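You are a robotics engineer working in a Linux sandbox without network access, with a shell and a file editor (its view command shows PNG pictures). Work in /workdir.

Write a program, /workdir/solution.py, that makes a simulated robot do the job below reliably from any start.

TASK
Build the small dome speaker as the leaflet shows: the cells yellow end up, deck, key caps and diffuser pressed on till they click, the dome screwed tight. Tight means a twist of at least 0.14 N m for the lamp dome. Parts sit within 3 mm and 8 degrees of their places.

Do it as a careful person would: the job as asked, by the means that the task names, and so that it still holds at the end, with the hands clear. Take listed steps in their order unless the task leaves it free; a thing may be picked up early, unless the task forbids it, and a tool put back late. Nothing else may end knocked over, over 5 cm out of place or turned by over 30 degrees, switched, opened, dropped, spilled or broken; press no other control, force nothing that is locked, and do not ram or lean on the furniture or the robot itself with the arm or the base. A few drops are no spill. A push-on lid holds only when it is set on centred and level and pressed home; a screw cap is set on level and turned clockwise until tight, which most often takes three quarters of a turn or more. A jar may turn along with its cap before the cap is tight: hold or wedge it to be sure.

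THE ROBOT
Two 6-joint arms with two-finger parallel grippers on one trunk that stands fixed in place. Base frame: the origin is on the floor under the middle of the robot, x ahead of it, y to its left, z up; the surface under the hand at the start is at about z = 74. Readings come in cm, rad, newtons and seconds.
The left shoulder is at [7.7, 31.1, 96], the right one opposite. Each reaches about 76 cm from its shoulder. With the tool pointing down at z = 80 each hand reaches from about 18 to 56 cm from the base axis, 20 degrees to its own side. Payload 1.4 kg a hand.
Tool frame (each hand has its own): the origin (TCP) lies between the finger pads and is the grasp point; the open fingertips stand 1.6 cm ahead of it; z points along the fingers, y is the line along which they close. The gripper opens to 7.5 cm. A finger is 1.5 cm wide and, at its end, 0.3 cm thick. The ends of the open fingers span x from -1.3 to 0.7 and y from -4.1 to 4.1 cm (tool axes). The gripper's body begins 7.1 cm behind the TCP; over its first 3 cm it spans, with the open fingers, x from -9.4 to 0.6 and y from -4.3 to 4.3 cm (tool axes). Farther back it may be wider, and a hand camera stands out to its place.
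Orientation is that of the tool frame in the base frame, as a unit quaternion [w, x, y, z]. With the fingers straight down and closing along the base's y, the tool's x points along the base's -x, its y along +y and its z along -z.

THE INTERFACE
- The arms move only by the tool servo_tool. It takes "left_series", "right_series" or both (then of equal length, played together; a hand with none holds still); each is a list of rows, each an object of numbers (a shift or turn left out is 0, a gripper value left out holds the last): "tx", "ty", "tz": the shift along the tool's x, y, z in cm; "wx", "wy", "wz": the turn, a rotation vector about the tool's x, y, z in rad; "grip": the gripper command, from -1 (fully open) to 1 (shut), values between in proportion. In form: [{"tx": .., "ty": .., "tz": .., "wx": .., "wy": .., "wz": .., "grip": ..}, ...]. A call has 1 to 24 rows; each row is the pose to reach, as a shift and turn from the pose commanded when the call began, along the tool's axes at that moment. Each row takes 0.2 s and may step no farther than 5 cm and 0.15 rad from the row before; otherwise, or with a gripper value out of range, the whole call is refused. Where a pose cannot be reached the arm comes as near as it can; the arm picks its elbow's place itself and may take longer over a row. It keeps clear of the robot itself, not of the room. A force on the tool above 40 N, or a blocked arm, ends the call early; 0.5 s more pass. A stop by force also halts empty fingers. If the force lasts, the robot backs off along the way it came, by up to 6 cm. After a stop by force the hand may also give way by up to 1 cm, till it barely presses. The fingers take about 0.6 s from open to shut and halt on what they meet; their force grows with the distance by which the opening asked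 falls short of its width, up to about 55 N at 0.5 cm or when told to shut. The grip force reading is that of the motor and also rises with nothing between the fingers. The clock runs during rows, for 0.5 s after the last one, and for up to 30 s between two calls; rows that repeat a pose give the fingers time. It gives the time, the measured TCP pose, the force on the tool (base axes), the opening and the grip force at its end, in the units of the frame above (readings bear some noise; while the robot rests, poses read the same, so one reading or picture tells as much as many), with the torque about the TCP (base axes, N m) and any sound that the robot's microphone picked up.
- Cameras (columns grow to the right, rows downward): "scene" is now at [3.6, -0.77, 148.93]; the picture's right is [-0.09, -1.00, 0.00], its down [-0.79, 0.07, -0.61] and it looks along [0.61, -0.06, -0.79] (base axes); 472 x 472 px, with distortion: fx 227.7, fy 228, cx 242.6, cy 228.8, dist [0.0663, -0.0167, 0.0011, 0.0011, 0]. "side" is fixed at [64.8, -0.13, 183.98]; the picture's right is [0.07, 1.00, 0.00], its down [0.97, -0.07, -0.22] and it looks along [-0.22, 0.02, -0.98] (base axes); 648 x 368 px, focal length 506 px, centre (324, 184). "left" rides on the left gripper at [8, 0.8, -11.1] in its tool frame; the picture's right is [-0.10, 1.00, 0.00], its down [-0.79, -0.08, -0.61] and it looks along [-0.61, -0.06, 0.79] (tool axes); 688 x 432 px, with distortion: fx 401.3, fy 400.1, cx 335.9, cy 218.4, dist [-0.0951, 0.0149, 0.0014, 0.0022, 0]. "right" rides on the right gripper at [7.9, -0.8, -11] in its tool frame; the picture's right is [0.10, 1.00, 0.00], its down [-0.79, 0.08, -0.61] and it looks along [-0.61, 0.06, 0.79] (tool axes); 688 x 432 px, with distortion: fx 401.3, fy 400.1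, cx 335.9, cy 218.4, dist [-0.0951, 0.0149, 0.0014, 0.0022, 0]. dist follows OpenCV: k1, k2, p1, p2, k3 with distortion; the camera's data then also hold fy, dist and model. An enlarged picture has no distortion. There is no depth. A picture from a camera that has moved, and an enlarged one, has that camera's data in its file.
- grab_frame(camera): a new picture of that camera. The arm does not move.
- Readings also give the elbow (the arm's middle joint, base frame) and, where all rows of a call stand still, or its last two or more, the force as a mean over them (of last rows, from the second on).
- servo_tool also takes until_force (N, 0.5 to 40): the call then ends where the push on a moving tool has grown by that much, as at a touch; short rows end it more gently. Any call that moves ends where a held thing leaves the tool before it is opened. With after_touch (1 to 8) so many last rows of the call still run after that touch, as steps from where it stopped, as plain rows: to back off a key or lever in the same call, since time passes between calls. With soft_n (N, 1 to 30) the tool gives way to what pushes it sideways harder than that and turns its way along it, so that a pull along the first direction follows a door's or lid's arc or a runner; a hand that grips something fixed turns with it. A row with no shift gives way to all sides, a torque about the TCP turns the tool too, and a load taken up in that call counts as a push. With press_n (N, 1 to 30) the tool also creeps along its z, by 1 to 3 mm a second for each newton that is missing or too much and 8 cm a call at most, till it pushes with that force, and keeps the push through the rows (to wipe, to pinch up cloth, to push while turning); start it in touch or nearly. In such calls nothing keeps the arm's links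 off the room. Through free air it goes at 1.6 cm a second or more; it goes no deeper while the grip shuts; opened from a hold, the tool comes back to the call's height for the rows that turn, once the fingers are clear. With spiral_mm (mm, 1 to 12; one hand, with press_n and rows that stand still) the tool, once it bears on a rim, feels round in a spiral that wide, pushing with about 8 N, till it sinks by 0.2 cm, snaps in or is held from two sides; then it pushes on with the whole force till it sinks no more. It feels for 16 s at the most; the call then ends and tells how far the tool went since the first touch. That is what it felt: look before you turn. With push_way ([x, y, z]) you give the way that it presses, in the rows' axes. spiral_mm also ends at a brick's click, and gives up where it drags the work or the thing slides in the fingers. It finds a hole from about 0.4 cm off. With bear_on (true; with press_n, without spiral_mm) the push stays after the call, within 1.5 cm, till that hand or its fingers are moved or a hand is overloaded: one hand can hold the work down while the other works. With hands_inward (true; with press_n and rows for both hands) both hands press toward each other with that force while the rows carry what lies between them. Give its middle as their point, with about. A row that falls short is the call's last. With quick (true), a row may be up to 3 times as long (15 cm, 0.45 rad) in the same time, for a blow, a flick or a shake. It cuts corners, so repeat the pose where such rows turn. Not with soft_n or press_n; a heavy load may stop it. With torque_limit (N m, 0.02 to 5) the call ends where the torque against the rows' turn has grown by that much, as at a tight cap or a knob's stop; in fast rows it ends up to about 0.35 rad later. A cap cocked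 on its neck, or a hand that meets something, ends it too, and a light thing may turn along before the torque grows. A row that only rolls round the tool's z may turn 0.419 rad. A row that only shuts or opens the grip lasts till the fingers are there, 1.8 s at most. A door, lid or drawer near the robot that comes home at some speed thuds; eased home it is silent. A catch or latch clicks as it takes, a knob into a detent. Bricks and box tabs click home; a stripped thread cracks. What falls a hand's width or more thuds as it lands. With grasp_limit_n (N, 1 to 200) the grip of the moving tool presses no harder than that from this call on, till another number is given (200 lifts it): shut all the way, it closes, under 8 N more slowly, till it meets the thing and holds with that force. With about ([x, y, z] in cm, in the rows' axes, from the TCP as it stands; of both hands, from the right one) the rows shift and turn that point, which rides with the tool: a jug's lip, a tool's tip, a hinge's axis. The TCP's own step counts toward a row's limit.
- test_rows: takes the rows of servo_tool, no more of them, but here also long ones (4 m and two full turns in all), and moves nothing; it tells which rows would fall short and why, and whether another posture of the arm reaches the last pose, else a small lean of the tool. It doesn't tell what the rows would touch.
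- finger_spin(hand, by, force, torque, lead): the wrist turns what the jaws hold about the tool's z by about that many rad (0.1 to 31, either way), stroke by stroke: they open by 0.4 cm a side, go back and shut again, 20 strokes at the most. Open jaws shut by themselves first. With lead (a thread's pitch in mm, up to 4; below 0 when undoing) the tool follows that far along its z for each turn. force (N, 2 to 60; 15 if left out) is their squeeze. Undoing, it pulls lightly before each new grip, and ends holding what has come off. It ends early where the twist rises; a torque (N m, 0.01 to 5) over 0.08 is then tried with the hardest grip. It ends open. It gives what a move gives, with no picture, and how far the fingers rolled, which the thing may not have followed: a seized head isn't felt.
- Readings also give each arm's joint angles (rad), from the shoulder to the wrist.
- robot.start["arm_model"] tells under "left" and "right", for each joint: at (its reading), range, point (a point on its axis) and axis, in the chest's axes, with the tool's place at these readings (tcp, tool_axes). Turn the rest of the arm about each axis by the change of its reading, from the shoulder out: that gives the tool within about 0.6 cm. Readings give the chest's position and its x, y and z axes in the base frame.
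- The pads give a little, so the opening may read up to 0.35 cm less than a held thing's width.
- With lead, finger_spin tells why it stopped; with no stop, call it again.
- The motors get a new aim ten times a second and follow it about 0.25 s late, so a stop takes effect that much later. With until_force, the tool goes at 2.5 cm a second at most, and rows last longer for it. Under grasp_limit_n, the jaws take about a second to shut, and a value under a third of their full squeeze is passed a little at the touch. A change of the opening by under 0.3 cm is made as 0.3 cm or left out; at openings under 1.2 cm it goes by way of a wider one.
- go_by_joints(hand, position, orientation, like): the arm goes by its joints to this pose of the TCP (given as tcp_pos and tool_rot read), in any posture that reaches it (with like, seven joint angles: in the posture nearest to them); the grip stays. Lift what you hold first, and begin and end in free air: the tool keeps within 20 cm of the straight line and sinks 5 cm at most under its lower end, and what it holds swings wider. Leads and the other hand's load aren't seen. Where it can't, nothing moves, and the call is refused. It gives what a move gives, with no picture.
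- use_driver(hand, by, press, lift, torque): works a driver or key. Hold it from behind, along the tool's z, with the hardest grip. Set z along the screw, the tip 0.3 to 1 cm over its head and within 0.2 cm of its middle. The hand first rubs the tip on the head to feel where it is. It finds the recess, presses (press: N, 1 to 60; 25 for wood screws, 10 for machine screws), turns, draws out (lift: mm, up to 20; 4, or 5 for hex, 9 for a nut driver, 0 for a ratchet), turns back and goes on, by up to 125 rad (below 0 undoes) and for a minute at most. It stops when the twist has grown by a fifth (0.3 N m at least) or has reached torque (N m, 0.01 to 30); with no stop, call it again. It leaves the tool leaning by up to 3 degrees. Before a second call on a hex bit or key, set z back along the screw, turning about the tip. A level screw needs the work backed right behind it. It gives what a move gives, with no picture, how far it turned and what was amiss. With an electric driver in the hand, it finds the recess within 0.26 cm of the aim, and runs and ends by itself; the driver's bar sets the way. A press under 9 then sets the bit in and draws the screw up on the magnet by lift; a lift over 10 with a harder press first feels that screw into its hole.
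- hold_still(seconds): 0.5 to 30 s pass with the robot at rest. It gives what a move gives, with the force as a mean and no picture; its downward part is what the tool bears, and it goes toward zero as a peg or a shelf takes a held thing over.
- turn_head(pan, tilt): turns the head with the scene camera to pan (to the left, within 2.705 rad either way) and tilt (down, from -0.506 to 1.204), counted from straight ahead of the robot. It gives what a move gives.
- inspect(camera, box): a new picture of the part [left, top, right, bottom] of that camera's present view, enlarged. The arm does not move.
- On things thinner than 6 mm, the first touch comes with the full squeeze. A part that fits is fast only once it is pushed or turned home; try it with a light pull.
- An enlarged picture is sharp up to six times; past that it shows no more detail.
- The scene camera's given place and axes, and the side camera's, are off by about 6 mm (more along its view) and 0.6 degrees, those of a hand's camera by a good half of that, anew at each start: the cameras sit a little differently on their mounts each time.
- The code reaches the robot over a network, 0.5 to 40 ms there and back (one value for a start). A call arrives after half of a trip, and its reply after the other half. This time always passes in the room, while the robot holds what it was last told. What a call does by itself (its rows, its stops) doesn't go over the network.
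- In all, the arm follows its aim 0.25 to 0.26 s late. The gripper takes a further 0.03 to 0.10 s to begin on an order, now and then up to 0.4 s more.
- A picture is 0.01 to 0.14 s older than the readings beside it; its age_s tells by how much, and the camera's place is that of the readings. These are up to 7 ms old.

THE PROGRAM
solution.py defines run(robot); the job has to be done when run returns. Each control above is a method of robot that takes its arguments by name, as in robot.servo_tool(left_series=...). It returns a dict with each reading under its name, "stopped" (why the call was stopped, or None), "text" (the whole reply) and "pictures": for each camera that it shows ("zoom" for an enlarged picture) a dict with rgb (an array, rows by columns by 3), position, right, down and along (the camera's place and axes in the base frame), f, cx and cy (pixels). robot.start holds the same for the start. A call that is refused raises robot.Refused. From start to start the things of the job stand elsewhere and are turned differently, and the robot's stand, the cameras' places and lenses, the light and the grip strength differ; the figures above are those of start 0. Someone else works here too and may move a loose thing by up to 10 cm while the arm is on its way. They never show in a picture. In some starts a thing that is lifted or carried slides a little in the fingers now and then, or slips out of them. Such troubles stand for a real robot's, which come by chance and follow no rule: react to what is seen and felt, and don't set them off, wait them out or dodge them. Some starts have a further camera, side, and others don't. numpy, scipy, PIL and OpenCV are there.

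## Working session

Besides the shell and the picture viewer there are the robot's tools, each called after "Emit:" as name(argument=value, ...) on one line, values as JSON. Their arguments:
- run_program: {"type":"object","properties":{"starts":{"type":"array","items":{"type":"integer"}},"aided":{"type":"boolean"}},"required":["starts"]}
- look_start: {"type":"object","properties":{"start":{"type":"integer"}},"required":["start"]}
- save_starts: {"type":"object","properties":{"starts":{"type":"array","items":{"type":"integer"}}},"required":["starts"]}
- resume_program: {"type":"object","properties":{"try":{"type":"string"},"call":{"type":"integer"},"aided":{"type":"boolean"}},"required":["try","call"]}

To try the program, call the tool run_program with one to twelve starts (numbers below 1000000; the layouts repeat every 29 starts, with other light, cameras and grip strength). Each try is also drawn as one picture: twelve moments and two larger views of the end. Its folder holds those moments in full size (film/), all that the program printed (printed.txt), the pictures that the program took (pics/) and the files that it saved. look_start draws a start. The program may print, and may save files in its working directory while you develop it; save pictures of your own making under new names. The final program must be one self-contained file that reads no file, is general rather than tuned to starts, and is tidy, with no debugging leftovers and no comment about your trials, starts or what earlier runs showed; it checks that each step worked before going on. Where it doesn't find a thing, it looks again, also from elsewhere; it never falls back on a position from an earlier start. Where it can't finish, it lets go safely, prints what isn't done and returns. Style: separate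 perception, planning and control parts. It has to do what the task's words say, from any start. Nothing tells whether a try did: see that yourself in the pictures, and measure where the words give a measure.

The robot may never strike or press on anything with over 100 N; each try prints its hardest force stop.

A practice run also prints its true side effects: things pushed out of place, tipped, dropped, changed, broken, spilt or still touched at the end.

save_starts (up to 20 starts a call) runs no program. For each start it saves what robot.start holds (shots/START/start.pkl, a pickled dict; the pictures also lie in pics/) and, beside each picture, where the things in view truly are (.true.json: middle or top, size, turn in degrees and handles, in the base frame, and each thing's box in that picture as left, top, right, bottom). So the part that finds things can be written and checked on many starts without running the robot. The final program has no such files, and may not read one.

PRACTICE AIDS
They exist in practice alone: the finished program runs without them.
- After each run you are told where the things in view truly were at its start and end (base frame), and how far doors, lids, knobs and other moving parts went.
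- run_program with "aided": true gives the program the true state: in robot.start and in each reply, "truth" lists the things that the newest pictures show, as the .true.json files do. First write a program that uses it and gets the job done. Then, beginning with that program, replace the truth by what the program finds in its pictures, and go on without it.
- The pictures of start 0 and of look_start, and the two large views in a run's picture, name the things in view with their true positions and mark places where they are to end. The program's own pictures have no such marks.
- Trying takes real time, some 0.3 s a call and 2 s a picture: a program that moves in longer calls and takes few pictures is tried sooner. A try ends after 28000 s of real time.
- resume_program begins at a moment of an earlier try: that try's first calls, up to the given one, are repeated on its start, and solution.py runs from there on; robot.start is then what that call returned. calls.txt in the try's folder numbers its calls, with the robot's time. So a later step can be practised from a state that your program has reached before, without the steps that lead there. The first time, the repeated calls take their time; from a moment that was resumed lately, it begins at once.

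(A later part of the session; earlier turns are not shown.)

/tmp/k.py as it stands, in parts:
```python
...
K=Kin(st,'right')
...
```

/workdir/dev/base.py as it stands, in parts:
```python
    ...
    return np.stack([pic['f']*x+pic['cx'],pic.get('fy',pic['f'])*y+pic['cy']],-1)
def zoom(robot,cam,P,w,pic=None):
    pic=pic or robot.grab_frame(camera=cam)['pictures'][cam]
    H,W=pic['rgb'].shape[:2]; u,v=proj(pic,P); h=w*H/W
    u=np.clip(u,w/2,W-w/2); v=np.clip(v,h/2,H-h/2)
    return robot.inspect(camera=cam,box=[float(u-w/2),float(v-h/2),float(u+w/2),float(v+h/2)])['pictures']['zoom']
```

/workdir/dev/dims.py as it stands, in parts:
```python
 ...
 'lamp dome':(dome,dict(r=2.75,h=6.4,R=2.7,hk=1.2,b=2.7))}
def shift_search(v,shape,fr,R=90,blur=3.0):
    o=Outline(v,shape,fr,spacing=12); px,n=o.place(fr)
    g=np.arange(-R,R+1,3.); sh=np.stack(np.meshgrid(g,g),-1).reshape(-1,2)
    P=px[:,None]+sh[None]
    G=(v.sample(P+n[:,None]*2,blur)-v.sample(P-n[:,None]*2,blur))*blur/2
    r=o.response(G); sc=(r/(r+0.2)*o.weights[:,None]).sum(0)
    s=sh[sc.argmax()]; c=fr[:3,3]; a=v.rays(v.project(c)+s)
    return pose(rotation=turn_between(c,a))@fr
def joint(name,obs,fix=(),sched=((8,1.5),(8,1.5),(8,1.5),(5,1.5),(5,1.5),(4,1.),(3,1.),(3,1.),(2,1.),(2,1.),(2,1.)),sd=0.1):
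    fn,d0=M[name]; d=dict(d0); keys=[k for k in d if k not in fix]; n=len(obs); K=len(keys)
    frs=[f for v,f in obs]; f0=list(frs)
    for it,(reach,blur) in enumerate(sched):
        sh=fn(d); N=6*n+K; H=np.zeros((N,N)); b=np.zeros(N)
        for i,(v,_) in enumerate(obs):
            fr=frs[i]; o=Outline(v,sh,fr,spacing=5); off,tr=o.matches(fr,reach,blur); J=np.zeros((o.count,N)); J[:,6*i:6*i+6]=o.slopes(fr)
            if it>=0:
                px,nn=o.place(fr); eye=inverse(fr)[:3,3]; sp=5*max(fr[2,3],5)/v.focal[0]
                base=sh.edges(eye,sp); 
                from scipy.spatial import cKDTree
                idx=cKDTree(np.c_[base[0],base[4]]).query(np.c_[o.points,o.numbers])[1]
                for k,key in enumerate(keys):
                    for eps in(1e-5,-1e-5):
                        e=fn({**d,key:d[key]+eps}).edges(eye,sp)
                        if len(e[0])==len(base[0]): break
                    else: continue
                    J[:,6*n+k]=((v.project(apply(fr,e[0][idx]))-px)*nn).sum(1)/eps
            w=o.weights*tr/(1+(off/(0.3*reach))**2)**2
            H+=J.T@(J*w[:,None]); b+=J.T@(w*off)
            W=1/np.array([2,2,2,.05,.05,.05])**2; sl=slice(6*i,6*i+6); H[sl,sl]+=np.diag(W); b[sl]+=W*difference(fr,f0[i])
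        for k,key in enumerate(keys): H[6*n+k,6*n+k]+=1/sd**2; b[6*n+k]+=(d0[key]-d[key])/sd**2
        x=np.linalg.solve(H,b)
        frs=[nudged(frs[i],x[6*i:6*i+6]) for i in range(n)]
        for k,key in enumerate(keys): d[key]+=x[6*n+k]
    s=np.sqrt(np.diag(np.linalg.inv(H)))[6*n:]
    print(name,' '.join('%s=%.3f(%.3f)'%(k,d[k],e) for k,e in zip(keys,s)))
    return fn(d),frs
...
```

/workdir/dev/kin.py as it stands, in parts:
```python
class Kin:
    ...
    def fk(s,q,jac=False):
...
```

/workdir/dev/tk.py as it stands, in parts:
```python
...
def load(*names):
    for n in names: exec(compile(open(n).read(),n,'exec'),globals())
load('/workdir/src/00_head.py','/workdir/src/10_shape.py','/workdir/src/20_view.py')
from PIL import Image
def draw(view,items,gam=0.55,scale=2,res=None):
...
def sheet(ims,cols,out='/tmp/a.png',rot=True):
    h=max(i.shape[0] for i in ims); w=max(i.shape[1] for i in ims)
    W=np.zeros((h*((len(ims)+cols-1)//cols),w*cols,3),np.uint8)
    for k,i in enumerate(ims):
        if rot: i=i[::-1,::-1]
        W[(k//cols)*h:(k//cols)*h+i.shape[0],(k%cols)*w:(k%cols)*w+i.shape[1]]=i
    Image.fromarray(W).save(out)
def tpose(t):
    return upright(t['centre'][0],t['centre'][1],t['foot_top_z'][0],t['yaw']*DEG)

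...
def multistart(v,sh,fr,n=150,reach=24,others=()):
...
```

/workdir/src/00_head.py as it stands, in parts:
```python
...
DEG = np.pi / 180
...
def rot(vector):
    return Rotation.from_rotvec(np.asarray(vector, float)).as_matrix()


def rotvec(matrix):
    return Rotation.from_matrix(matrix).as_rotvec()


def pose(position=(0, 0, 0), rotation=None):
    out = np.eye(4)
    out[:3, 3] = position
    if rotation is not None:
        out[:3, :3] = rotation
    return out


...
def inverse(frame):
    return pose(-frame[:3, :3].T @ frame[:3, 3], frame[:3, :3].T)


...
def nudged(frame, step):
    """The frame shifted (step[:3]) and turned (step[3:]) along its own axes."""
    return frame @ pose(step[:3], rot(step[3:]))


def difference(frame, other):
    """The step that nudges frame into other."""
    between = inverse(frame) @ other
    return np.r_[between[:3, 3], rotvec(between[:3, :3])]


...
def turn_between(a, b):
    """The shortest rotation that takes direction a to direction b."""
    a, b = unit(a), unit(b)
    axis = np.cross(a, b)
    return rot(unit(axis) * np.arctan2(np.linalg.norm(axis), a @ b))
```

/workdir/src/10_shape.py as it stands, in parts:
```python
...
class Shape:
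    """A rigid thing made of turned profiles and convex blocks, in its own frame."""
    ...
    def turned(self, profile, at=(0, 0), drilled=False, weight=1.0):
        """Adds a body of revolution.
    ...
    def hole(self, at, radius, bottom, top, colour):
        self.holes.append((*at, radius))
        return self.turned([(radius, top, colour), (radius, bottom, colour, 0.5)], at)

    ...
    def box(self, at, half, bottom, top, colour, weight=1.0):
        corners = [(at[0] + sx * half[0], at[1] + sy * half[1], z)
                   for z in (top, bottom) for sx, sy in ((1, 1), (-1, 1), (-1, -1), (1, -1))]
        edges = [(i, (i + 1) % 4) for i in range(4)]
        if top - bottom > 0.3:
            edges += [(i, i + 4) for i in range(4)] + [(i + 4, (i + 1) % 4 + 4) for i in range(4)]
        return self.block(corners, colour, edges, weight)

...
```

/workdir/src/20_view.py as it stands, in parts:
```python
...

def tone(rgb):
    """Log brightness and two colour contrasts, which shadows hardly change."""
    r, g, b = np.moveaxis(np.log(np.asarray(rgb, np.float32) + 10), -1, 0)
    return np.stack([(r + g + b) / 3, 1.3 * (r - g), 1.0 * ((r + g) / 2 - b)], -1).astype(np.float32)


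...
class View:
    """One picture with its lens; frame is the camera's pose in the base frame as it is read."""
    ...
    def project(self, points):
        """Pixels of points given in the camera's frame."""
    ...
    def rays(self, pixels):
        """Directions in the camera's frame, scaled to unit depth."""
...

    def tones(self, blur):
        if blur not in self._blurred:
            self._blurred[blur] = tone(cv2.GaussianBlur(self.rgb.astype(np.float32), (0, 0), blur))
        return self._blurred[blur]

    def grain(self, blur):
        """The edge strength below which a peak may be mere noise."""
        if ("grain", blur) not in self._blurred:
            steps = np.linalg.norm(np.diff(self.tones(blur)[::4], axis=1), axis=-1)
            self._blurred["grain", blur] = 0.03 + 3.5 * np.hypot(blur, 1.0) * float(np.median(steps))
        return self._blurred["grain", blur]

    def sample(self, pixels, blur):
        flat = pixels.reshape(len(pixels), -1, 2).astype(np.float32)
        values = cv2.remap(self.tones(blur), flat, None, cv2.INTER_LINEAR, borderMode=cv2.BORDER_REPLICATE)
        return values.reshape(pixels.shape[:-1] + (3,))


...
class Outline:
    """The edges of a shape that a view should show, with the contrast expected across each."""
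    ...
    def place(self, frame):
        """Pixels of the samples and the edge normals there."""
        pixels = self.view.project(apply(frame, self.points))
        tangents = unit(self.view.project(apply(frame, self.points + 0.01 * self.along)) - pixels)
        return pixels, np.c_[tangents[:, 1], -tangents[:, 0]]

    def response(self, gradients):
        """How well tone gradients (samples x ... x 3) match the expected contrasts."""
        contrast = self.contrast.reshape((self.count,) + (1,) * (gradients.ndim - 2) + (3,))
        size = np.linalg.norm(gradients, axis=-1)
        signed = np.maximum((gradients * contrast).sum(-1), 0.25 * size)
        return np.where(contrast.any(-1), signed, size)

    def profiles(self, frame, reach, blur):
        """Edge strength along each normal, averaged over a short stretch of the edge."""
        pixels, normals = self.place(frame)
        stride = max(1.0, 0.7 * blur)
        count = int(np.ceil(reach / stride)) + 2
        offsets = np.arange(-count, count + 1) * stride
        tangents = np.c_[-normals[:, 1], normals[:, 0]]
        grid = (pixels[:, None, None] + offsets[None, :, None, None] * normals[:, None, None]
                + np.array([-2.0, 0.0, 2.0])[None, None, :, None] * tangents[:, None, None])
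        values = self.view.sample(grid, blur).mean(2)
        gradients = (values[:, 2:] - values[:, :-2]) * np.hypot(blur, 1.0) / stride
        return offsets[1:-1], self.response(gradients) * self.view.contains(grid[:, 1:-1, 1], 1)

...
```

Emit:
run_program(starts=[2,18,14], aided=true)

```text
start 2: the program ran to its end; ended at 206 s after 187 calls; force stops 0; side effects: none; picture: runs/008_start2/film.png
truly, at the start (base frame, cm): speaker foot middle [48.2, -15.2, 79.2], turned -96.0 degrees; battery cell middle [44.7, 7.7, 76.1], turned -90.0 degrees; battery cell middle [44.7, 2.2, 76.1], turned -90.0 degrees; circuit board middle [54.0, 8.2, 75.1], turned -65.0 degrees; spacer sleeve middle [44.7, 18.7, 75.2], turned -90.0 degrees; spacer sleeve middle [44.7, 13.2, 75.2], turned -90.0 degrees; speaker driver middle [54.0, 20.2, 75.4], turned -120.0 degrees; grille sleeve middle [53.0, -52.8, 78.9], turned -99.0 degrees; lamp deck middle [55.5, -38.5, 75.4], turned -64.0 degrees; power key cap middle [46.8, -32.6, 74.9], turned -99.0 degrees; light key cap middle [46.1, -37.0, 74.9], turned -99.0 degrees; light diffuser middle [43.4, -54.3, 76.3], turned -99.0 degrees; lamp dome middle [45.9, -44.8, 77.6], turned -99.0 degrees; right speaker tray middle [51.1, -44.4, 74.7], turned -99.0 degrees; left speaker tray middle [50.5, 12.7, 74.7], turned -90.0 degrees
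truly, at the end (base frame, cm): speaker foot middle [48.2, -15.2, 79.2], turned -96.0 degrees; battery cell middle [44.7, 7.7, 76.1], turned -90.0 degrees; battery cell middle [44.7, 2.2, 76.1], turned -90.0 degrees; circuit board middle [54.0, 8.2, 75.1], turned -65.0 degrees; spacer sleeve middle [44.7, 18.7, 75.2], turned -90.0 degrees; spacer sleeve middle [44.7, 13.2, 75.2], turned -90.0 degrees; speaker driver middle [54.0, 20.2, 75.4], turned -120.0 degrees; grille sleeve middle [53.0, -52.8, 78.9], turned -99.0 degrees; lamp deck middle [55.5, -38.5, 75.4], turned -64.0 degrees; power key cap middle [46.8, -32.6, 74.9], turned -99.0 degrees; light key cap middle [46.1, -37.0, 74.9], turned -99.0 degrees; light diffuser middle [43.4, -54.3, 76.3], turned -99.0 degrees; lamp dome middle [45.9, -44.8, 77.6], turned -99.0 degrees; left speaker tray middle [50.5, 12.7, 74.7], turned -90.0 degrees; right speaker tray middle [51.1, -44.4, 74.7], turned -99.0 degrees; speaker leaflet middle [77.1, -13.5, 87.3], turned -83.0 degrees

start 18: the program ran to its end; ended at 205 s after 187 calls; force stops 0; side effects: none; picture: runs/008_start18/film.png
truly, at the start (base frame, cm): speaker foot middle [49.1, -10.9, 79.2], turned -108.0 degrees; battery cell middle [44.7, 12.7, 76.1], turned -90.0 degrees; battery cell middle [44.7, 7.2, 76.1], turned -90.0 degrees; circuit board middle [54.0, 13.2, 75.1], turned -65.0 degrees; spacer sleeve middle [44.7, 23.7, 75.2], turned -90.0 degrees; spacer sleeve middle [44.7, 18.2, 75.2], turned -90.0 degrees; speaker driver middle [54.0, 25.2, 75.4], turned -120.0 degrees; grille sleeve middle [53.4, -48.0, 78.9], turned -94.0 degrees; lamp deck middle [54.6, -33.6, 75.4], turned -59.0 degrees; light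 diffuser middle [44.0, -50.4, 76.3], turned -94.0 degrees; lamp dome middle [45.6, -40.7, 77.6], turned -94.0 degrees; right speaker tray middle [50.7, -39.9, 74.7], turned -94.0 degrees; left speaker tray middle [50.5, 17.7, 74.7], turned -90.0 degrees
truly, at the end (base frame, cm): speaker foot middle [49.1, -10.9, 79.2], turned -108.0 degrees; battery cell middle [44.7, 12.7, 76.1], turned -90.0 degrees; battery cell middle [44.7, 7.2, 76.1], turned -90.0 degrees; circuit board middle [54.0, 13.2, 75.1], turned -65.0 degrees; spacer sleeve middle [44.7, 23.7, 75.2], turned -90.0 degrees; spacer sleeve middle [44.7, 18.2, 75.2], turned -90.0 degrees; speaker driver middle [54.0, 25.2, 75.4], turned -120.0 degrees; grille sleeve middle [53.4, -48.0, 78.9], turned -94.0 degrees; lamp deck middle [54.6, -33.6, 75.4], turned -59.0 degrees; power key cap middle [45.4, -28.5, 74.9], turned -94.0 degrees; light key cap middle [45.1, -33.0, 74.9], turned -94.0 degrees; light diffuser middle [44.0, -50.4, 76.3], turned -94.0 degrees; lamp dome middle [45.6, -40.7, 77.6], turned -94.0 degrees; left speaker tray middle [50.5, 17.7, 74.7], turned -90.0 degrees; right speaker tray middle [50.7, -39.9, 74.7], turned -94.0 degrees; speaker leaflet middle [77.3, -15.8, 87.3], turned -96.0 degrees

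start 14: the program ran to its end; ended at 200 s after 187 calls; force stops 0; side effects: none; picture: runs/008_start14/film.png
truly, at the start (base frame, cm): speaker foot middle [51.3, -7.7, 79.2], turned -89.0 degrees; battery cell middle [44.7, 12.7, 76.1], turned -90.0 degrees; battery cell middle [44.7, 7.2, 76.1], turned -90.0 degrees; circuit board middle [54.0, 13.2, 75.1], turned -65.0 degrees; spacer sleeve middle [44.7, 23.7, 75.2], turned -90.0 degrees; spacer sleeve middle [44.7, 18.2, 75.2], turned -90.0 degrees; speaker driver middle [54.0, 25.2, 75.4], turned -120.0 degrees; grille sleeve middle [55.3, -50.1, 78.9], turned -85.0 degrees; lamp deck middle [54.4, -35.6, 75.4], turned -50.0 degrees; power key cap middle [44.5, -31.9, 74.9], turned -85.0 degrees; light key cap middle [44.9, -36.4, 74.9], turned -85.0 degrees; light diffuser middle [46.4, -53.9, 76.3], turned -85.0 degrees; lamp dome middle [46.6, -44.0, 77.6], turned -85.0 degrees; left speaker tray middle [50.5, 17.7, 74.7], turned -90.0 degrees; right speaker tray middle [51.5, -42.4, 74.7], turned -85.0 degrees
truly, at the end (base frame, cm): speaker foot middle [51.3, -7.7, 79.2], turned -89.0 degrees; battery cell middle [52.0, 7.2, 76.1], turned -90.0 degrees; battery cell middle [44.7, 7.2, 76.1], turned -90.0 degrees; circuit board middle [54.0, 13.2, 75.1], turned -65.0 degrees; spacer sleeve middle [44.7, 23.7, 75.2], turned -90.0 degrees; spacer sleeve middle [44.7, 18.2, 75.2], turned -90.0 degrees; speaker driver middle [54.0, 25.2, 75.4], turned -120.0 degrees; grille sleeve middle [55.3, -50.1, 78.9], turned -85.0 degrees; lamp deck middle [54.4, -35.6, 75.4], turned -50.0 degrees; power key cap middle [44.5, -31.9, 74.9], turned -85.0 degrees; light key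 cap middle [44.9, -36.4, 74.9], turned -85.0 degrees; light diffuser middle [46.4, -53.9, 76.3], turned -85.0 degrees; lamp dome middle [46.6, -44.0, 77.6], turned -85.0 degrees; left speaker tray middle [50.5, 17.7, 74.7], turned -90.0 degrees; right speaker tray middle [51.5, -42.4, 74.7], turned -85.0 degrees; speaker leaflet middle [77.5, -16.2, 87.3], turned -84.0 degrees
```

```bash
ls /workdir/runs
```

```text
002_start0
003_start7
004_start7
005_start7
006_start0
007_start0
008_start14
008_start18
008_start2
```

```bash
cd /workdir; cat > src/15_parts.py <<'E'


POST_X, POST_TOP, SHOULDER = 3.2, 10.5, 5.48
CUP_X, CUP_Y, CUP_TOP, FOOT_FLOOR, FOOT_LEDGE = 1.35, -2.0, 3.22, 1.82, 1.0
STEM_X, STEM_Y, DECK_FLOOR = 1.9, -3.29, 1.0


def foot_shape():
    shape = Shape().turned([(0, 0.4, "dark"), (4.68, 0.4, "dark", 0.6), (4.68, FOOT_LEDGE, "dark"),
                            (4.33, FOOT_LEDGE, "dark", 0.5), (4.33, 1.6, "dark"),
                            (4.13, FOOT_FLOOR, "dark"), (0, FOOT_FLOOR, "dark")])
    for side in (-1, 1):
        shape.turned([(0.58, FOOT_FLOOR, "dark"), (0.58, SHOULDER, "dark"), (0.29, SHOULDER, "steel"),
                      (0.29, 10.38, "any"), (0.16, POST_TOP, "any"), (0, POST_TOP, "any")], (side * POST_X, 0))
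        shape.turned([(1.285, FOOT_FLOOR, "white"), (1.285, CUP_TOP, "white"), (1.03, CUP_TOP, "white"),
                      (0.91, 3.1, "any"), (0.91, FOOT_FLOOR, "dark")], (side * CUP_X, CUP_Y))
    return shape


def cell_shape():
    return Shape().turned([(0, 0, "blue"), (0.875, 0, "blue"), (0.875, 2.7, "yellow"), (0.89, 3.35, "yellow"),
                           (0.35, 3.35, "any"), (0.35, 3.45, "any"), (0, 3.45, "any")])


def board_shape():
    shape = Shape().turned([(0, 0, "green"), (4, 0, "green", 0.5), (4, 0.16, "green"), (0, 0.16, "green")],
                           drilled=True)
    for side in (-1, 1):
        shape.hole((side * POST_X, 0), 0.35, 0, 0.16, "green")
    shape.box((0, 0), (0.92, 0.93), 0.16, 1.5, "steel", 0.5)
    for at, half in (((-0.2, -2.56), (0.59, 0.45)), ((-2.24, -1.56), (0.35, 0.25)),
                     ((1.86, -1.56), (0.25, 0.45)), ((0, 2.3), (0.5, 0.3))):
        shape.box(at, half, 0.16, 0.28, "black")
    return shape


def spacer_shape():
    return Shape().turned([(0.34, 0, "orange"), (0.645, 0, "orange"), (0.645, 1.6, "orange"),
                           (0.42, 1.6, "orange"), (0.34, 1.52, "orange"), (0.34, 0, "orange", 0)])


def driver_shape():
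    shape = Shape().turned([(0, 0, "zinc"), (4, 0, "zinc", 0.5), (4, 0.3, "zinc"), (2.5, 0.3, "any"),
                            (1.6, 1.06, "black", 0), (1.69, 1.06, "black"), (1.69, 1.95, "black"),
                            (0, 1.95, "black")], drilled=True)
    for side in (-1, 1):
        shape.hole((side * POST_X, 0), 0.34, 0, 0.3, "zinc")
    return shape


def grille_shape():
    return Shape().turned([(4.4, 0, "slate"), (4.7, 0, "slate"), (4.7, 9, "slate"), (4.4, 9, "slate"),
                           (4.4, 0, "slate", 0)])


def deck_shape():
    top = DECK_FLOOR
    shape = Shape().turned([(0, 0, "dark"), (4.3, 0, "dark", 0.3), (4.3, 0.4, "dark", 0), (4.7, 0.4, "dark"),
                            (4.7, top, "dark"), (2.45, top, "dark"), (2.45, 2.0, "dark"), (2.35, 2.1, "dark"),
                            (2.1, 2.1, "dark"), (2.1, top, "dark"), (0.29, top, "dark"), (0.29, 1.8, "dark"),
                            (0.22, 1.87, "dark"), (0, 1.87, "dark")], drilled=True)
    for side, colour in ((-1, "red"), (1, "yellow")):
        shape.hole((side * POST_X, 0), 0.34, 0, top, "dark")
        shape.turned([(0.2, top, colour), (0.2, 1.5, colour), (0.14, 1.56, colour), (0, 1.56, colour)],
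                     (side * STEM_X, STEM_Y))
    for i, colour in enumerate(("red", "orange", "yellow", "lime", "cyan", "blue", "purple", "pink")):
        at = 1.65 * np.array([np.cos(i * np.pi / 4), np.sin(i * np.pi / 4)])
        shape.box(at, (0.22, 0.22), top, top + 0.06, colour)
    return shape


def cap_shape(colour):
    return Shape().turned([(0, 0, colour), (0.595, 0, colour), (0.595, 1.0, colour), (0.5, 1.1, colour),
                           (0, 1.1, colour)])


def diffuser_shape():
    return Shape().turned([(0, 0, "any"), (1.1, 0, "any"), (1.1, 2.6, "any", 0.2), (0.6, 3.8, "any"),
                           (0, 3.8, "any")])


def dome_shape():
    crown = [(2.73 * np.cos(a), 3.67 + 2.73 * np.sin(a), "purple", 0) for a in np.linspace(0, np.pi / 2, 9)]
    return Shape().turned([(0, 0, "purple"), (2.78, 0, "purple"), (2.78, 1.2, "purple", 0.3),
                           (2.73, 1.2, "purple", 0)] + crown)
E
python3 - <<'E'
s=open('src/20_view.py').read()
s=s.replace('''    def tones(self, blur):
        if blur not in self._blurred:
            self._blurred[blur] = tone(cv2.GaussianBlur(self.rgb.astype(np.float32), (0, 0), blur))
        return self._blurred[blur]
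''','''    def blurred(self, blur):
        if blur not in self._blurred:
            self._blurred[blur] = cv2.GaussianBlur(self.rgb.astype(np.float32), (0, 0), blur)
        return self._blurred[blur]
''')
s=s.replace("np.diff(self.tones(blur)[::4], axis=1)","np.diff(tone(self.blurred(blur)[::4]), axis=1)").replace("cv2.remap(self.tones(blur),","cv2.remap(self.blurred(blur),")
s=s.replace('''def tone(rgb):
    """Log brightness and two colour contrasts, which shadows hardly change."""
    r, g, b = np.moveaxis(np.log(np.asarray(rgb, np.float32) + 10), -1, 0)
    return np.stack([(r + g + b) / 3, 1.3 * (r - g), 1.0 * ((r + g) / 2 - b)], -1).astype(np.float32)
''','''OPPONENTS = np.array([[1 / 3, 1 / 3, 1 / 3], [1.3, -1.3, 0], [0.5, 0.5, -1]], np.float32)


def tone(rgb):
    """Log brightness and two colour contrasts, which shadows hardly change."""
    return np.log(np.asarray(rgb, np.float32) + 10) @ OPPONENTS.T
''')
s=s.replace('''        gradients = (values[:, 2:] - values[:, :-2]) * np.hypot(blur, 1.0) / stride
''','''        # The logarithm draws an edge toward its dark side, so the finest search does without it.
        values = tone(values) if reach > 6 else values / (values.mean(1, keepdims=True) + 10) @ OPPONENTS.T
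        gradients = (values[:, 2:] - values[:, :-2]) * np.hypot(blur, 1.0) / stride
''')
open('src/20_view.py','w').write(s)
s=open('dev/tk.py').read()
s=s.replace("'/workdir/src/10_shape.py',","'/workdir/src/10_shape.py','/workdir/src/15_parts.py',")
s+='''
def shift_search(v,shape,fr,R=90,blur=3.0,others=()):
    o=Outline(v,shape,fr,others,spacing=12); px,n=o.place(fr)
    g=np.arange(-R,R+1,3.); sh=np.stack(np.meshgrid(g,g),-1).reshape(-1,2)
    P=px[:,None]+sh[None]
    G=(tone(v.sample(P+n[:,None]*2,blur))-tone(v.sample(P-n[:,None]*2,blur)))*blur/2
    r=o.response(G); sc=(r/(r+0.2)*o.weights[:,None]).sum(0)
    s=sh[sc.argmax()]; c=fr[:3,3]; a=v.rays(v.project(c)+s)
    return pose(rotation=turn_between(c,a))@fr
'''
open('dev/tk.py','w').write(s)
s=open('dev/dims.py').read()
i=s.index('def shift_search'); j=s.index('def joint'); open('dev/dims.py','w').write(s[:i]+s[j:])
E
cat > dev/cal1.py <<'E'
from tk import *
SH={'speaker foot':foot_shape(),'circuit board':board_shape()}
out={}
for s in(2,18,14):
    log,start=pickle.load(open(f'../runs/008_start{s}/log.pkl','rb')); res=[]; ims=[]
    for e in log:
        v=View(e['zoom']); T=tpose(e['truth']); sh=SH[e['name']]
        fr=shift_search(v,sh,inverse(v.frame)@T,R=120); fr,sc=multistart(v,sh,fr); fr,sc=multistart(v,sh,fr)
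        C=T@inverse(fr); tool=pose(e['p'],e['R']); true=C@inverse(v.frame)@tool
        print(s,e['side'],'%.2f'%sc,np.array(e['q'])[[0,1,3,4,5,6]],'dp',true[:3,3]-tool[:3,3],'dw',rotvec(true[:3,:3]@tool[:3,:3].T)/DEG,'dtool',difference(tool,true)[3:]/DEG)
        res.append(dict(side=e['side'],sc=sc,q=np.array(e['q'])[[0,1,3,4,5,6]],fr=fr,T=T,cam=v.frame,tool=tool,cmd=pose(e['cp'],e['cR'])))
        ims.append(draw(v,[(Outline(v,sh,fr),fr)],scale=0.55))
    out[s]=(res,{k:v for k,v in start.items() if k!='pictures'})
    sheet(ims[:20:2]+ims[31:51:2],5,f'/tmp/c{s}.png')
pickle.dump(out,open('cal1.pkl','wb'))
E
cd dev; time python3 cal1.py > /tmp/o.txt; head -62 /tmp/o.txt
```

```text
2 right 0.64 [0.536 0.661 1.127 1.346 1.901 1.562] dp [-0.332 -0.175 -0.493] dw [-1.593 -0.475  0.392] dtool [ 0.266 -1.606 -0.514]
2 right 0.61 [0.365 0.686 1.223 1.166 1.78  1.29 ] dp [-0.436 -0.192 -0.459] dw [-1.446 -0.2    0.498] dtool [ 0.577 -1.277 -0.645]
2 right 0.59 [0.37  0.609 1.241 1.175 1.689 0.777] dp [-0.244 -0.38  -0.487] dw [-1.469 -0.176  0.297] dtool [ 1.207 -0.753 -0.502]
2 right 0.68 [0.651 0.592 1.312 1.213 1.998 1.525] dp [-0.263 -0.269 -0.492] dw [-1.73  -0.655  0.456] dtool [ 0.351 -1.748 -0.671]
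2 right 0.67 [0.534 0.314 1.66  0.883 1.915 0.848] dp [-0.293 -0.262 -0.445] dw [-1.733 -0.58   0.365] dtool [ 1.121 -1.16  -0.933]
2 right 0.60 [ 0.33   0.438  1.346  1.197  1.56  -0.087] dp [-0.001 -0.286 -0.386] dw [-1.467 -0.326  0.503] dtool [ 1.374  0.296 -0.734]
2 right 0.61 [0.337 0.728 0.99  1.415 1.574 0.777] dp [-0.285 -0.344 -0.478] dw [-1.45  -0.382  0.448] dtool [ 1.146 -0.961 -0.46 ]
2 right 0.62 [0.435 0.607 1.117 1.34  1.751 1.162] dp [-0.348 -0.27  -0.518] dw [-1.508 -0.306  0.384] dtool [ 0.821 -1.239 -0.554]
2 right 0.60 [ 0.339  0.721  1.093  1.304  1.571 -0.175] dp [ 0.045 -0.283 -0.369] dw [-1.396 -0.369  0.627] dtool [ 1.381  0.362 -0.662]
2 right 0.62 [0.382 0.496 1.52  0.934 1.665 0.452] dp [-0.175 -0.457 -0.446] dw [-1.484 -0.388  0.283] dtool [ 1.358 -0.503 -0.58 ]
2 right 0.66 [0.456 0.367 1.714 0.744 1.829 0.66 ] dp [-0.176 -0.48  -0.432] dw [-1.639 -0.433  0.096] dtool [ 1.326 -0.819 -0.672]
2 right 0.69 [0.506 0.112 2.061 0.531 1.831 0.494] dp [-0.075 -0.52  -0.441] dw [-1.683 -0.614 -0.085] dtool [ 1.49  -0.692 -0.721]
2 right 0.64 [ 0.326  0.136  1.895  0.688  1.557 -0.038] dp [-0.031 -0.282 -0.407] dw [-1.493 -0.451  0.162] dtool [ 1.351  0.118 -0.788]
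2 right 0.67 [ 0.312 -0.017  2.014  0.651  1.536 -0.07 ] dp [-0.017 -0.286 -0.45 ] dw [-1.508 -0.45   0.056] dtool [ 1.35   0.157 -0.795]
2 right 0.64 [ 0.243  0.408  1.604  0.942  1.436 -0.627] dp [ 0.149 -0.21  -0.358] dw [-1.313 -0.282  0.486] dtool [ 0.914  0.831 -0.717]
2 right 0.60 [ 0.237  0.543  1.169  1.346  1.442 -0.981] dp [ 0.288 -0.032 -0.33 ] dw [-1.246 -0.16   0.67 ] dtool [ 0.465  1.119 -0.747]
2 right 0.63 [ 0.295  0.543  1.372  1.054  1.463 -0.539] dp [ 0.197 -0.394 -0.375] dw [-1.39  -0.22   0.293] dtool [ 1.008  0.893 -0.504]
2 right 0.64 [ 0.148  0.14   1.887  0.787  1.339 -0.59 ] dp [ 0.079 -0.185 -0.424] dw [-1.327 -0.24   0.262] dtool [ 0.926  0.76  -0.673]
2 right 0.61 [ 0.3    0.677  1.072  1.34   1.428 -1.208] dp [ 0.37  -0.108 -0.343] dw [-1.352 -0.376  0.319] dtool [ 0.402  1.327 -0.382]
2 right 0.65 [ 0.04   0.168  1.958  0.712  1.201 -0.864] dp [ 0.141 -0.062 -0.473] dw [-1.153 -0.2    0.292] dtool [ 0.598  0.829 -0.64 ]
2 right 0.63 [ 0.164  0.588  1.232  1.26   1.304 -1.36 ] dp [ 0.304 -0.079 -0.358] dw [-1.245 -0.266  0.291] dtool [ 0.222  1.232 -0.371]
2 right 0.65 [ 0.103  0.522  1.475  1.014  1.091 -1.285] dp [ 0.226  0.1   -0.481] dw [-1.24  -0.268  0.412] dtool [ 0.205  1.187 -0.573]
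2 right 0.70 [0.506 0.106 2.077 0.511 1.82  0.485] dp [-0.101 -0.48  -0.459] dw [-1.669 -0.618  0.001] dtool [ 1.437 -0.674 -0.804]
2 right 0.70 [0.499 0.124 2.053 0.511 1.82  0.478] dp [-0.152 -0.336 -0.423] dw [-1.647 -0.663  0.203] dtool [ 1.312 -0.721 -0.978]
2 right 0.69 [0.504 0.106 2.077 0.511 1.82  0.483] dp [-0.084 -0.528 -0.436] dw [-1.678 -0.637 -0.001] dtool [ 1.445 -0.697 -0.804]
2 right 0.70 [0.534 0.113 2.063 0.52  1.831 0.51 ] dp [-0.057 -0.531 -0.458] dw [-1.672 -0.704  0.019] dtool [ 1.427 -0.76  -0.824]
2 right 0.70 [0.511 0.112 2.073 0.517 1.827 0.49 ] dp [-0.145 -0.369 -0.458] dw [-1.644 -0.671  0.301] dtool [ 1.27  -0.732 -1.047]
2 right 0.69 [0.48  0.091 2.094 0.51  1.815 0.461] dp [-0.171 -0.339 -0.454] dw [-1.651 -0.601  0.224] dtool [ 1.317 -0.664 -0.98 ]
2 right 0.69 [0.503 0.096 2.084 0.511 1.819 0.482] dp [-0.07  -0.489 -0.429] dw [-1.66  -0.64  -0.018] dtool [ 1.437 -0.696 -0.785]
2 right 0.69 [0.503 0.098 2.058 0.548 1.819 0.482] dp [-0.098 -0.502 -0.452] dw [-1.648 -0.629  0.034] dtool [ 1.41  -0.683 -0.811]
2 right 0.69 [0.504 0.098 2.077 0.517 1.819 0.482] dp [-0.097 -0.486 -0.426] dw [-1.655 -0.634  0.001] dtool [ 1.42  -0.693 -0.803]
2 left 0.75 [ 0.241  0.705  1.164  1.035  1.204 -0.976] dp [-0.733  0.374  0.129] dw [ 0.138 -0.164  2.6  ] dtool [-1.269  0.079 -2.278]
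2 left 0.75 [ 0.351  0.927  1.056  0.904  1.213 -0.925] dp [-0.664  0.419  0.062] dw [ 0.132 -0.02   2.5  ] dtool [-1.103  0.115 -2.245]
2 left 0.73 [ 0.393  1.044  0.857  1.091  1.393 -0.874] dp [-0.663  0.352  0.039] dw [ 0.139 -0.499  2.586] dtool [-1.1   -0.002 -2.397]
2 left 0.74 [ 0.386  0.922  0.841  1.183  1.422 -0.611] dp [-0.751 -0.112  0.076] dw [ 0.049 -0.432  2.358] dtool [-0.95  -0.209 -2.191]
2 left 0.76 [0.428 0.815 1.312 0.611 1.578 0.03 ] dp [-0.541 -0.193  0.046] dw [-0.776 -0.213  2.38 ] dtool [-0.357 -0.508 -2.434]
2 left 0.73 [ 0.288  0.663  1.422  0.766  1.307 -0.728] dp [-0.801  0.022  0.123] dw [-0.045 -0.212  2.306] dtool [-1.019 -0.135 -2.076]
2 left 0.72 [0.438 0.672 1.513 0.536 1.604 0.075] dp [-0.535 -0.227  0.087] dw [-0.81  -0.281  2.417] dtool [-0.384 -0.545 -2.476]
2 left 0.75 [ 0.391  0.641  1.314  0.904  1.508 -0.215] dp [-0.657 -0.3    0.087] dw [-0.33  -0.416  2.331] dtool [-0.639 -0.531 -2.241]
2 left 0.75 [0.457 0.997 0.733 1.358 1.602 0.552] dp [-0.109 -0.475  0.028] dw [-0.114 -0.545  2.703] dtool [-0.003 -0.535 -2.707]
2 left 0.76 [0.457 0.909 1.035 1.04  1.639 0.408] dp [-0.299 -0.435  0.035] dw [-0.342 -0.517  2.587] dtool [-0.13  -0.538 -2.603]
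2 left 0.75 [0.546 0.81  0.965 1.239 1.74  0.876] dp [-0.034 -0.533  0.003] dw [-0.626 -0.663  2.617] dtool [ 0.244 -0.389 -2.733]
2 left 0.75 [ 0.415  0.785  1.185  0.908  1.545 -0.122] dp [-0.604 -0.308  0.053] dw [-0.371 -0.471  2.33 ] dtool [-0.537 -0.579 -2.273]
2 left 0.74 [ 0.407  0.983  0.773  1.246  1.515 -0.405] dp [-0.665 -0.233  0.06 ] dw [ 0.053 -0.611  2.426] dtool [-0.835 -0.373 -2.329]
2 left 0.78 [0.478 0.956 0.874 1.175 1.703 0.764] dp [-0.045 -0.478  0.023] dw [-0.529 -0.625  2.623] dtool [ 0.179 -0.445 -2.705]
2 left 0.76 [0.475 0.885 1.134 0.92  1.696 0.515] dp [-0.298 -0.539  0.017] dw [-0.507 -0.591  2.403] dtool [-0.042 -0.544 -2.466]
2 left 0.77 [0.517 0.759 1.271 0.785 1.845 0.672] dp [-0.199 -0.45   0.018] dw [-1.038 -0.604  2.431] dtool [ 0.038 -0.381 -2.685]
2 left 0.78 [0.471 0.908 1.018 1.028 1.705 0.607] dp [-0.248 -0.597  0.033] dw [-0.521 -0.626  2.43 ] dtool [ 0.035 -0.545 -2.504]
2 left 0.76 [0.595 0.798 1.054 1.178 1.77  1.061] dp [ 0.034 -0.542 -0.005] dw [-0.733 -0.677  2.594] dtool [ 0.354 -0.27  -2.743]
2 left 0.75 [0.654 0.909 1.012 1.126 2.005 1.347] dp [ 0.147 -0.419 -0.045] dw [-1.253 -1.096  2.443] dtool [ 0.455 -0.007 -2.921]
2 left 0.76 [0.517 1.129 0.611 1.356 1.772 1.349] dp [ 0.286 -0.422 -0.004] dw [-0.703 -0.964  2.495] dtool [ 0.65  -0.123 -2.685]
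2 left 0.76 [0.543 0.948 0.979 1.044 1.951 1.133] dp [ 0.133 -0.397 -0.041] dw [-1.18  -0.979  2.466] dtool [ 0.405 -0.104 -2.873]
2 left 0.79 [0.515 0.951 0.881 1.14  1.859 1.052] dp [ 0.014 -0.629  0.033] dw [-0.951 -0.881  2.304] dtool [ 0.452 -0.252 -2.593]
2 left 0.75 [ 0.417  0.796  1.18   0.916  1.541 -0.127] dp [-0.618 -0.305  0.045] dw [-0.295 -0.453  2.377] dtool [-0.575 -0.532 -2.308]
2 left 0.76 [ 0.408  0.826  1.108  0.948  1.539 -0.136] dp [-0.659 -0.347  0.056] dw [-0.349 -0.456  2.331] dtool [-0.545 -0.56  -2.27 ]
2 left 0.75 [ 0.412  0.805  1.171  0.923  1.539 -0.134] dp [-0.569 -0.168  0.027] dw [-0.294 -0.414  2.494] dtool [-0.574 -0.505 -2.428]
2 left 0.75 [ 0.396  0.785  1.196  0.911  1.536 -0.148] dp [-0.642 -0.333  0.013] dw [-0.3   -0.474  2.335] dtool [-0.573 -0.556 -2.265]
2 left 0.76 [ 0.407  0.787  1.185  0.915  1.536 -0.138] dp [-0.547 -0.11   0.059] dw [-0.358 -0.473  2.59 ] dtool [-0.599 -0.593 -2.52 ]
2 left 0.75 [ 0.429  0.803  1.15   0.929  1.536 -0.117] dp [-0.551 -0.154  0.057] dw [-0.409 -0.401  2.517] dtool [-0.517 -0.564 -2.465]
2 left 0.75 [ 0.417  0.803  1.173  0.918  1.536 -0.129] dp [-0.664 -0.363  0.04 ] dw [-0.359 -0.397  2.288] dtool [-0.476 -0.53  -2.239]
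2 left 0.75 [ 0.417  0.794  1.154  0.949  1.536 -0.129] dp [-0.637 -0.348  0.047] dw [-0.347 -0.406  2.293] dtool [-0.483 -0.529 -2.243]
2 left 0.75 [ 0.415  0.794  1.168  0.923  1.536 -0.129] dp [-0.639 -0.344  0.043] dw [-0.366 -0.426  2.33 ] dtool [-0.514 -0.553 -2.274]
real	1m26.864s
user	1m44.967s
sys	0m7.682s
```

```bash
cd /workdir/dev; cat > cal2.py <<'E'
from tk import *
from scipy.optimize import least_squares
exec(open('base.py').read().replace('def zoom','def _zoom'),G:={}); exec(open('kin.py').read(),G); Kin=G['Kin']
out=pickle.load(open('cal1.pkl','rb'))
for s,(res,start) in out.items():
  for side in('right','left'):
    rs=[r for r in res if r['side']==side and r['sc']>0.5]; K=Kin(start,side)
    S=np.array([np.sign(r['q'][0]-p['q'][0]) for r,p in zip(rs,[rs[0]]+rs[:-1])])
    JJ=[]
    for r in rs:
        p,R,J,P=K.fk(r['q'],True); JJ.append((J,P,p))
    def grav(J,P,p):
        A=J[3:].T; com=(P[5]+p)/2
        return np.array([np.cross(com-P[i],[0,0,-1])@A[i] for i in range(6)])/40
    def model(x,mode):
        e=[]
        for r,(J,P,p),sg in zip(rs,JJ,S):
            dq=x[:6].copy()
            if mode>=1: dq[0]+=x[16]*sg
            if mode>=2: dq+=x[17:23]*grav(J,P,p)
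            tw=J@dq; tool=pose(r['tool'][:3,3]+tw[:3],rot(tw[3:])@r['tool'][:3,:3])
            cam=nudged(tool,x[6:12])@inverse(r['tool'])@r['cam']
            T=nudged(r['T'],[x[12],x[13],x[14],0,0,x[15]])
            C=T@inverse(r['fr']); X=inverse(r['cam'])@r['tool']
            a=cam@X; b=C@X
            e.append(np.r_[b[:3,3]-a[:3,3],rotvec(b[:3,:3]@a[:3,:3].T)/DEG])
        return np.array(e)
    pr=np.r_[[0.03]*6,[0.4]*3,[0.01]*3,0.03,0.03,0.2,0.005,0.01,[0.02]*6]
    for mode in(0,1,2):
        f=lambda x:np.r_[(model(x,mode)/np.r_[[0.04]*3,[0.08]*3]).ravel(),x/pr]
        x=least_squares(f,np.zeros(23),loss='soft_l1').x; e=model(x,mode)
        print(s,side,len(rs),mode,'rms',e.std(0),'dq',x[:6]/DEG,'\n      cam',x[6:9],x[9:12]/DEG,'obj',x[12:15],x[15]/DEG,'bl',x[16]/DEG,'g',x[17:]/DEG)
    if s==18: print(np.c_[S,e])
E
python3 cal2.py
```

```text
2 right 31 0 rms [0.039 0.073 0.052 0.08  0.084 0.151] dq [ 0.663 -0.182  0.816 -0.377  1.404 -0.786] 
      cam [ 0.059 -0.4    0.213] [-0.045 -0.213 -0.072] obj [ 0.024 -0.108 -0.016] 0.8432668548153481 bl 0.0 g [0. 0. 0. 0. 0. 0.]
2 right 31 1 rms [0.025 0.032 0.05  0.083 0.083 0.109] dq [ 0.652 -0.065  0.573 -0.247  1.404 -0.812] 
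      cam [ 0.087 -0.395  0.166] [-0.02  -0.215  0.025] obj [ 0.022 -0.075  0.054] 0.7614517209423488 bl -0.11833751852275323 g [0. 0. 0. 0. 0. 0.]
2 right 31 2 rms [0.023 0.031 0.05  0.06  0.064 0.121] dq [ 0.625 -0.026 -0.197 -0.202  1.39  -0.821] 
      cam [ 0.075 -0.384  0.1  ] [-0.004 -0.16   0.084] obj [ 0.014 -0.021  0.115] 0.6827778069194075 bl -0.11611917309252132 g [ 0.     0.079  0.933 -0.82  -2.379  0.011]
2 left 31 0 rms [0.043 0.097 0.048 0.049 0.044 0.126] dq [ 0.134 -0.617  1.066 -1.355  0.203  2.333] 
      cam [ 0.185 -0.424 -0.123] [-0.259  0.349 -0.054] obj [0.348 0.088 0.075] -0.1795357425429256 bl 0.0 g [0. 0. 0. 0. 0. 0.]
2 left 31 1 rms [0.021 0.051 0.044 0.048 0.044 0.086] dq [ 0.166 -0.357  0.768 -1.32   0.206  2.371] 
      cam [ 0.217 -0.43  -0.233] [-0.265  0.351 -0.054] obj [0.411 0.077 0.098] -0.1758804859936655 bl -0.1127378196468137 g [0. 0. 0. 0. 0. 0.]
2 left 31 2 rms [0.022 0.054 0.037 0.042 0.044 0.084] dq [ 0.088 -1.713  1.822 -1.25   0.215  2.369] 
      cam [ 0.232 -0.423 -0.187] [-0.254  0.338 -0.06 ] obj [0.265 0.059 0.229] -0.0944435363352762 bl -0.11187155415437772 g [-0.     0.818 -1.113  0.81   1.272  0.003]
18 right 31 0 rms [0.042 0.086 0.05  0.078 0.07  0.116] dq [-0.452  0.024  0.533  0.086 -0.188  0.864] 
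      cam [-0.21  -0.141  0.386] [-0.202 -0.357  0.221] obj [ 0.034 -0.129 -0.129] -0.3232453224757781 bl 0.0 g [0. 0. 0. 0. 0. 0.]
18 right 31 1 rms [0.03  0.028 0.049 0.079 0.069 0.073] dq [-0.426  0.094  0.321  0.228 -0.19   0.874] 
      cam [-0.232 -0.145  0.247] [-0.21  -0.356  0.191] obj [ 0.032 -0.11   0.055] -0.287889088121362 bl -0.12465855277278998 g [0. 0. 0. 0. 0. 0.]
18 right 31 2 rms [0.029 0.027 0.048 0.061 0.059 0.08 ] dq [-0.468  0.018 -1.081  0.264 -0.173  0.899] 
      cam [-0.244 -0.147  0.203] [-0.232 -0.299  0.159] obj [ 0.022 -0.041  0.069] -0.3084341644966623 bl -0.12287930142100678 g [ 0.     0.21   1.908 -1.521 -1.604  0.01 ]
[[ 0.     0.109 -0.029 -0.001  0.131  0.026 -0.102]
 [ 1.    -0.008  0.006 -0.17  -0.106 -0.063  0.019]
 [-1.     0.029  0.033 -0.016 -0.079 -0.074 -0.117]
 [ 1.     0.041  0.021 -0.029  0.018  0.165 -0.087]
 [ 1.    -0.033 -0.002 -0.091 -0.068  0.01   0.167]
 [-1.    -0.003  0.029  0.031 -0.025 -0.038  0.115]
 [-1.    -0.004  0.008 -0.034 -0.044 -0.108  0.049]
 [ 1.     0.007 -0.012 -0.055 -0.026  0.013  0.167]
 [-1.    -0.051 -0.009  0.002 -0.027 -0.027  0.099]
 [ 1.    -0.007 -0.036 -0.045  0.05  -0.011  0.11 ]
 [-1.    -0.027  0.015 -0.04  -0.068  0.044 -0.02 ]
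 [-1.    -0.012  0.028 -0.008  0.022  0.012 -0.016]
 [ 1.    -0.037 -0.016 -0.017  0.009  0.009  0.083]
 [-1.    -0.009  0.007  0.008 -0.004 -0.046 -0.019]
 [ 1.     0.01  -0.026  0.053  0.003  0.135  0.063]
 [ 1.    -0.031 -0.021  0.     0.014  0.087  0.003]
 [ 1.    -0.015 -0.027  0.039 -0.001  0.088 -0.015]
 [-1.     0.016 -0.004  0.074 -0.066 -0.052 -0.07 ]
 [ 1.    -0.007 -0.011  0.03   0.051  0.09   0.054]
 [-1.     0.011  0.006  0.073 -0.104 -0.015 -0.037]
 [-1.    -0.008  0.008  0.06  -0.183 -0.018 -0.014]
 [ 1.     0.007 -0.001  0.046 -0.072  0.036  0.007]
 [-1.     0.01   0.032 -0.015 -0.003 -0.007 -0.011]
 [-1.     0.045 -0.065  0.016  0.041 -0.056 -0.168]
 [ 1.     0.001  0.057  0.014  0.031 -0.021  0.061]
 [ 1.     0.003 -0.008 -0.016 -0.     0.001 -0.009]
 [-1.     0.02   0.041  0.001  0.029 -0.002 -0.037]
 [-1.     0.017  0.027 -0.     0.058 -0.027 -0.031]
 [ 1.     0.006  0.002 -0.015  0.04  -0.017 -0.017]
 [ 1.     0.005  0.009 -0.     0.028 -0.017 -0.032]
 [ 0.     0.031 -0.06   0.016  0.043 -0.017 -0.135]]
18 left 31 0 rms [0.025 0.08  0.034 0.049 0.033 0.102] dq [ 1.18  -0.228  0.313 -0.967  2.274 -3.618] 
      cam [-0.18  -0.223  0.382] [-0.034 -0.061  0.272] obj [0.039 0.259 0.07 ] -0.3954210144755272 bl 0.0 g [0. 0. 0. 0. 0. 0.]
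18 left 31 1 rms [0.018 0.042 0.031 0.05  0.033 0.067] dq [ 1.152 -0.056  0.09  -0.914  2.274 -3.696] 
      cam [-0.176 -0.236  0.236] [-0.039 -0.06   0.167] obj [0.042 0.29  0.173] -0.32646792068283925 bl -0.09485330755822315 g [0. 0. 0. 0. 0. 0.]
18 left 31 2 rms [0.019 0.043 0.027 0.049 0.038 0.066] dq [ 1.271 -1.02   0.616 -0.781  2.286 -3.628] 
      cam [-0.149 -0.236  0.302] [-0.047 -0.084  0.181] obj [0.037 0.147 0.264] -0.39039917344846503 bl -0.0946330884310535 g [ 0.     0.585 -0.56   0.91   1.229  0.027]
[[ 0.     0.025  0.086  0.033  0.068  0.01   0.1  ]
 [-1.    -0.     0.024  0.047  0.009 -0.06   0.059]
 [ 1.     0.013 -0.021  0.055 -0.012  0.023 -0.031]
 [ 1.    -0.008  0.01   0.015 -0.15  -0.031  0.009]
 [-1.    -0.007 -0.034  0.024  0.078  0.003 -0.001]
 [ 1.     0.022  0.032  0.004 -0.006  0.007  0.006]
 [ 1.    -0.003  0.097  0.008  0.001 -0.099  0.098]
 [-1.     0.011  0.008  0.019  0.027  0.01   0.044]
 [ 1.    -0.006 -0.088  0.012  0.063  0.022 -0.142]
 [ 1.     0.015  0.037 -0.011 -0.025  0.008  0.028]
 [ 1.    -0.011  0.019 -0.002 -0.036 -0.015 -0.039]
 [-1.    -0.007  0.021  0.028  0.004 -0.033 -0.019]
 [-1.     0.    -0.013  0.003  0.     0.071 -0.031]
 [-1.     0.013  0.003  0.025 -0.025  0.013  0.006]
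 [ 1.     0.002  0.031 -0.016 -0.04   0.01  -0.005]
 [ 1.    -0.005 -0.024  0.023  0.085  0.048 -0.028]
 [-1.     0.009 -0.006  0.008  0.017 -0.042  0.039]
 [ 1.    -0.003 -0.01  -0.055 -0.026  0.005  0.038]
 [ 0.     0.041  0.02  -0.031  0.03   0.073  0.171]
 [ 1.    -0.007 -0.003 -0.021  0.029 -0.041  0.061]
 [-1.     0.007  0.051 -0.038  0.015  0.003  0.099]
 [ 1.    -0.037 -0.    -0.024 -0.061 -0.062 -0.051]
 [-1.     0.009  0.003  0.01   0.03  -0.041  0.006]
 [-1.    -0.    -0.015  0.01   0.055 -0.057 -0.014]
 [ 1.    -0.02  -0.036 -0.033  0.022  0.004 -0.061]
 [-1.    -0.03  -0.01  -0.009  0.009  0.009 -0.01 ]
 [ 1.    -0.009  0.014  0.007 -0.01  -0.022  0.019]
 [ 1.     0.007  0.011 -0.005 -0.085 -0.019 -0.024]
 [-1.    -0.024 -0.049 -0.026 -0.077  0.046 -0.045]
 [ 0.    -0.049 -0.101 -0.042 -0.026  0.006 -0.108]
 [ 0.    -0.049 -0.087 -0.052 -0.036  0.015 -0.13 ]]
14 right 31 0 rms [0.249 0.124 0.465 0.299 1.017 0.121] dq [-0.095 -0.473  1.223 -4.628  0.908  5.38 ] 
      cam [-0.067 -0.179 -0.23 ] [0.257 0.002 0.022] obj [-0.011  1.74  -0.541] 0.031401934832590954 bl 0.0 g [0. 0. 0. 0. 0. 0.]
14 right 31 1 rms [0.249 0.104 0.468 0.296 1.013 0.073] dq [-0.108 -0.339  0.896 -4.437  0.889  5.373] 
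      cam [-0.07  -0.149 -0.351] [ 0.291 -0.002  0.067] obj [-0.013  1.766 -0.377] -0.050038180265636556 bl -0.11151032216607953 g [0. 0. 0. 0. 0. 0.]
14 right 31 2 rms [0.248 0.104 0.465 0.298 1.012 0.073] dq [-0.081 -1.031  0.698 -4.34   0.92   5.3  ] 
      cam [-0.054 -0.138 -0.346] [0.258 0.007 0.129] obj [-0.013  1.694 -0.296] -0.006721426717098245 bl -0.11017623081069274 g [-0.     0.489  0.362  0.149 -0.173 -0.121]
14 left 31 0 rms [0.04  0.1   0.036 0.059 0.04  0.124] dq [ 0.507  0.196 -0.077  0.85   1.627 -1.941] 
      cam [-0.221  0.345  0.042] [0.115 0.321 0.168] obj [-0.188 -0.064  0.068] -0.18184493273456936 bl 0.0 g [0. 0. 0. 0. 0. 0.]
14 left 31 1 rms [0.022 0.034 0.035 0.059 0.04  0.061] dq [ 0.502  0.386 -0.451  1.029  1.625 -1.989] 
      cam [-0.191  0.316 -0.153] [0.12  0.325 0.145] obj [-0.16  -0.07   0.269] -0.18680927388160937 bl -0.12779881566045825 g [0. 0. 0. 0. 0. 0.]
14 left 31 2 rms [0.026 0.034 0.033 0.058 0.043 0.061] dq [ 0.548  0.886 -1.069  0.949  1.621 -1.965] 
      cam [-0.188  0.317 -0.117] [0.115 0.32  0.171] obj [-0.083 -0.05   0.123] -0.23430459570192463 bl -0.12907849716575323 g [ 0.    -0.253  0.754 -0.349  0.486 -0.006]
```

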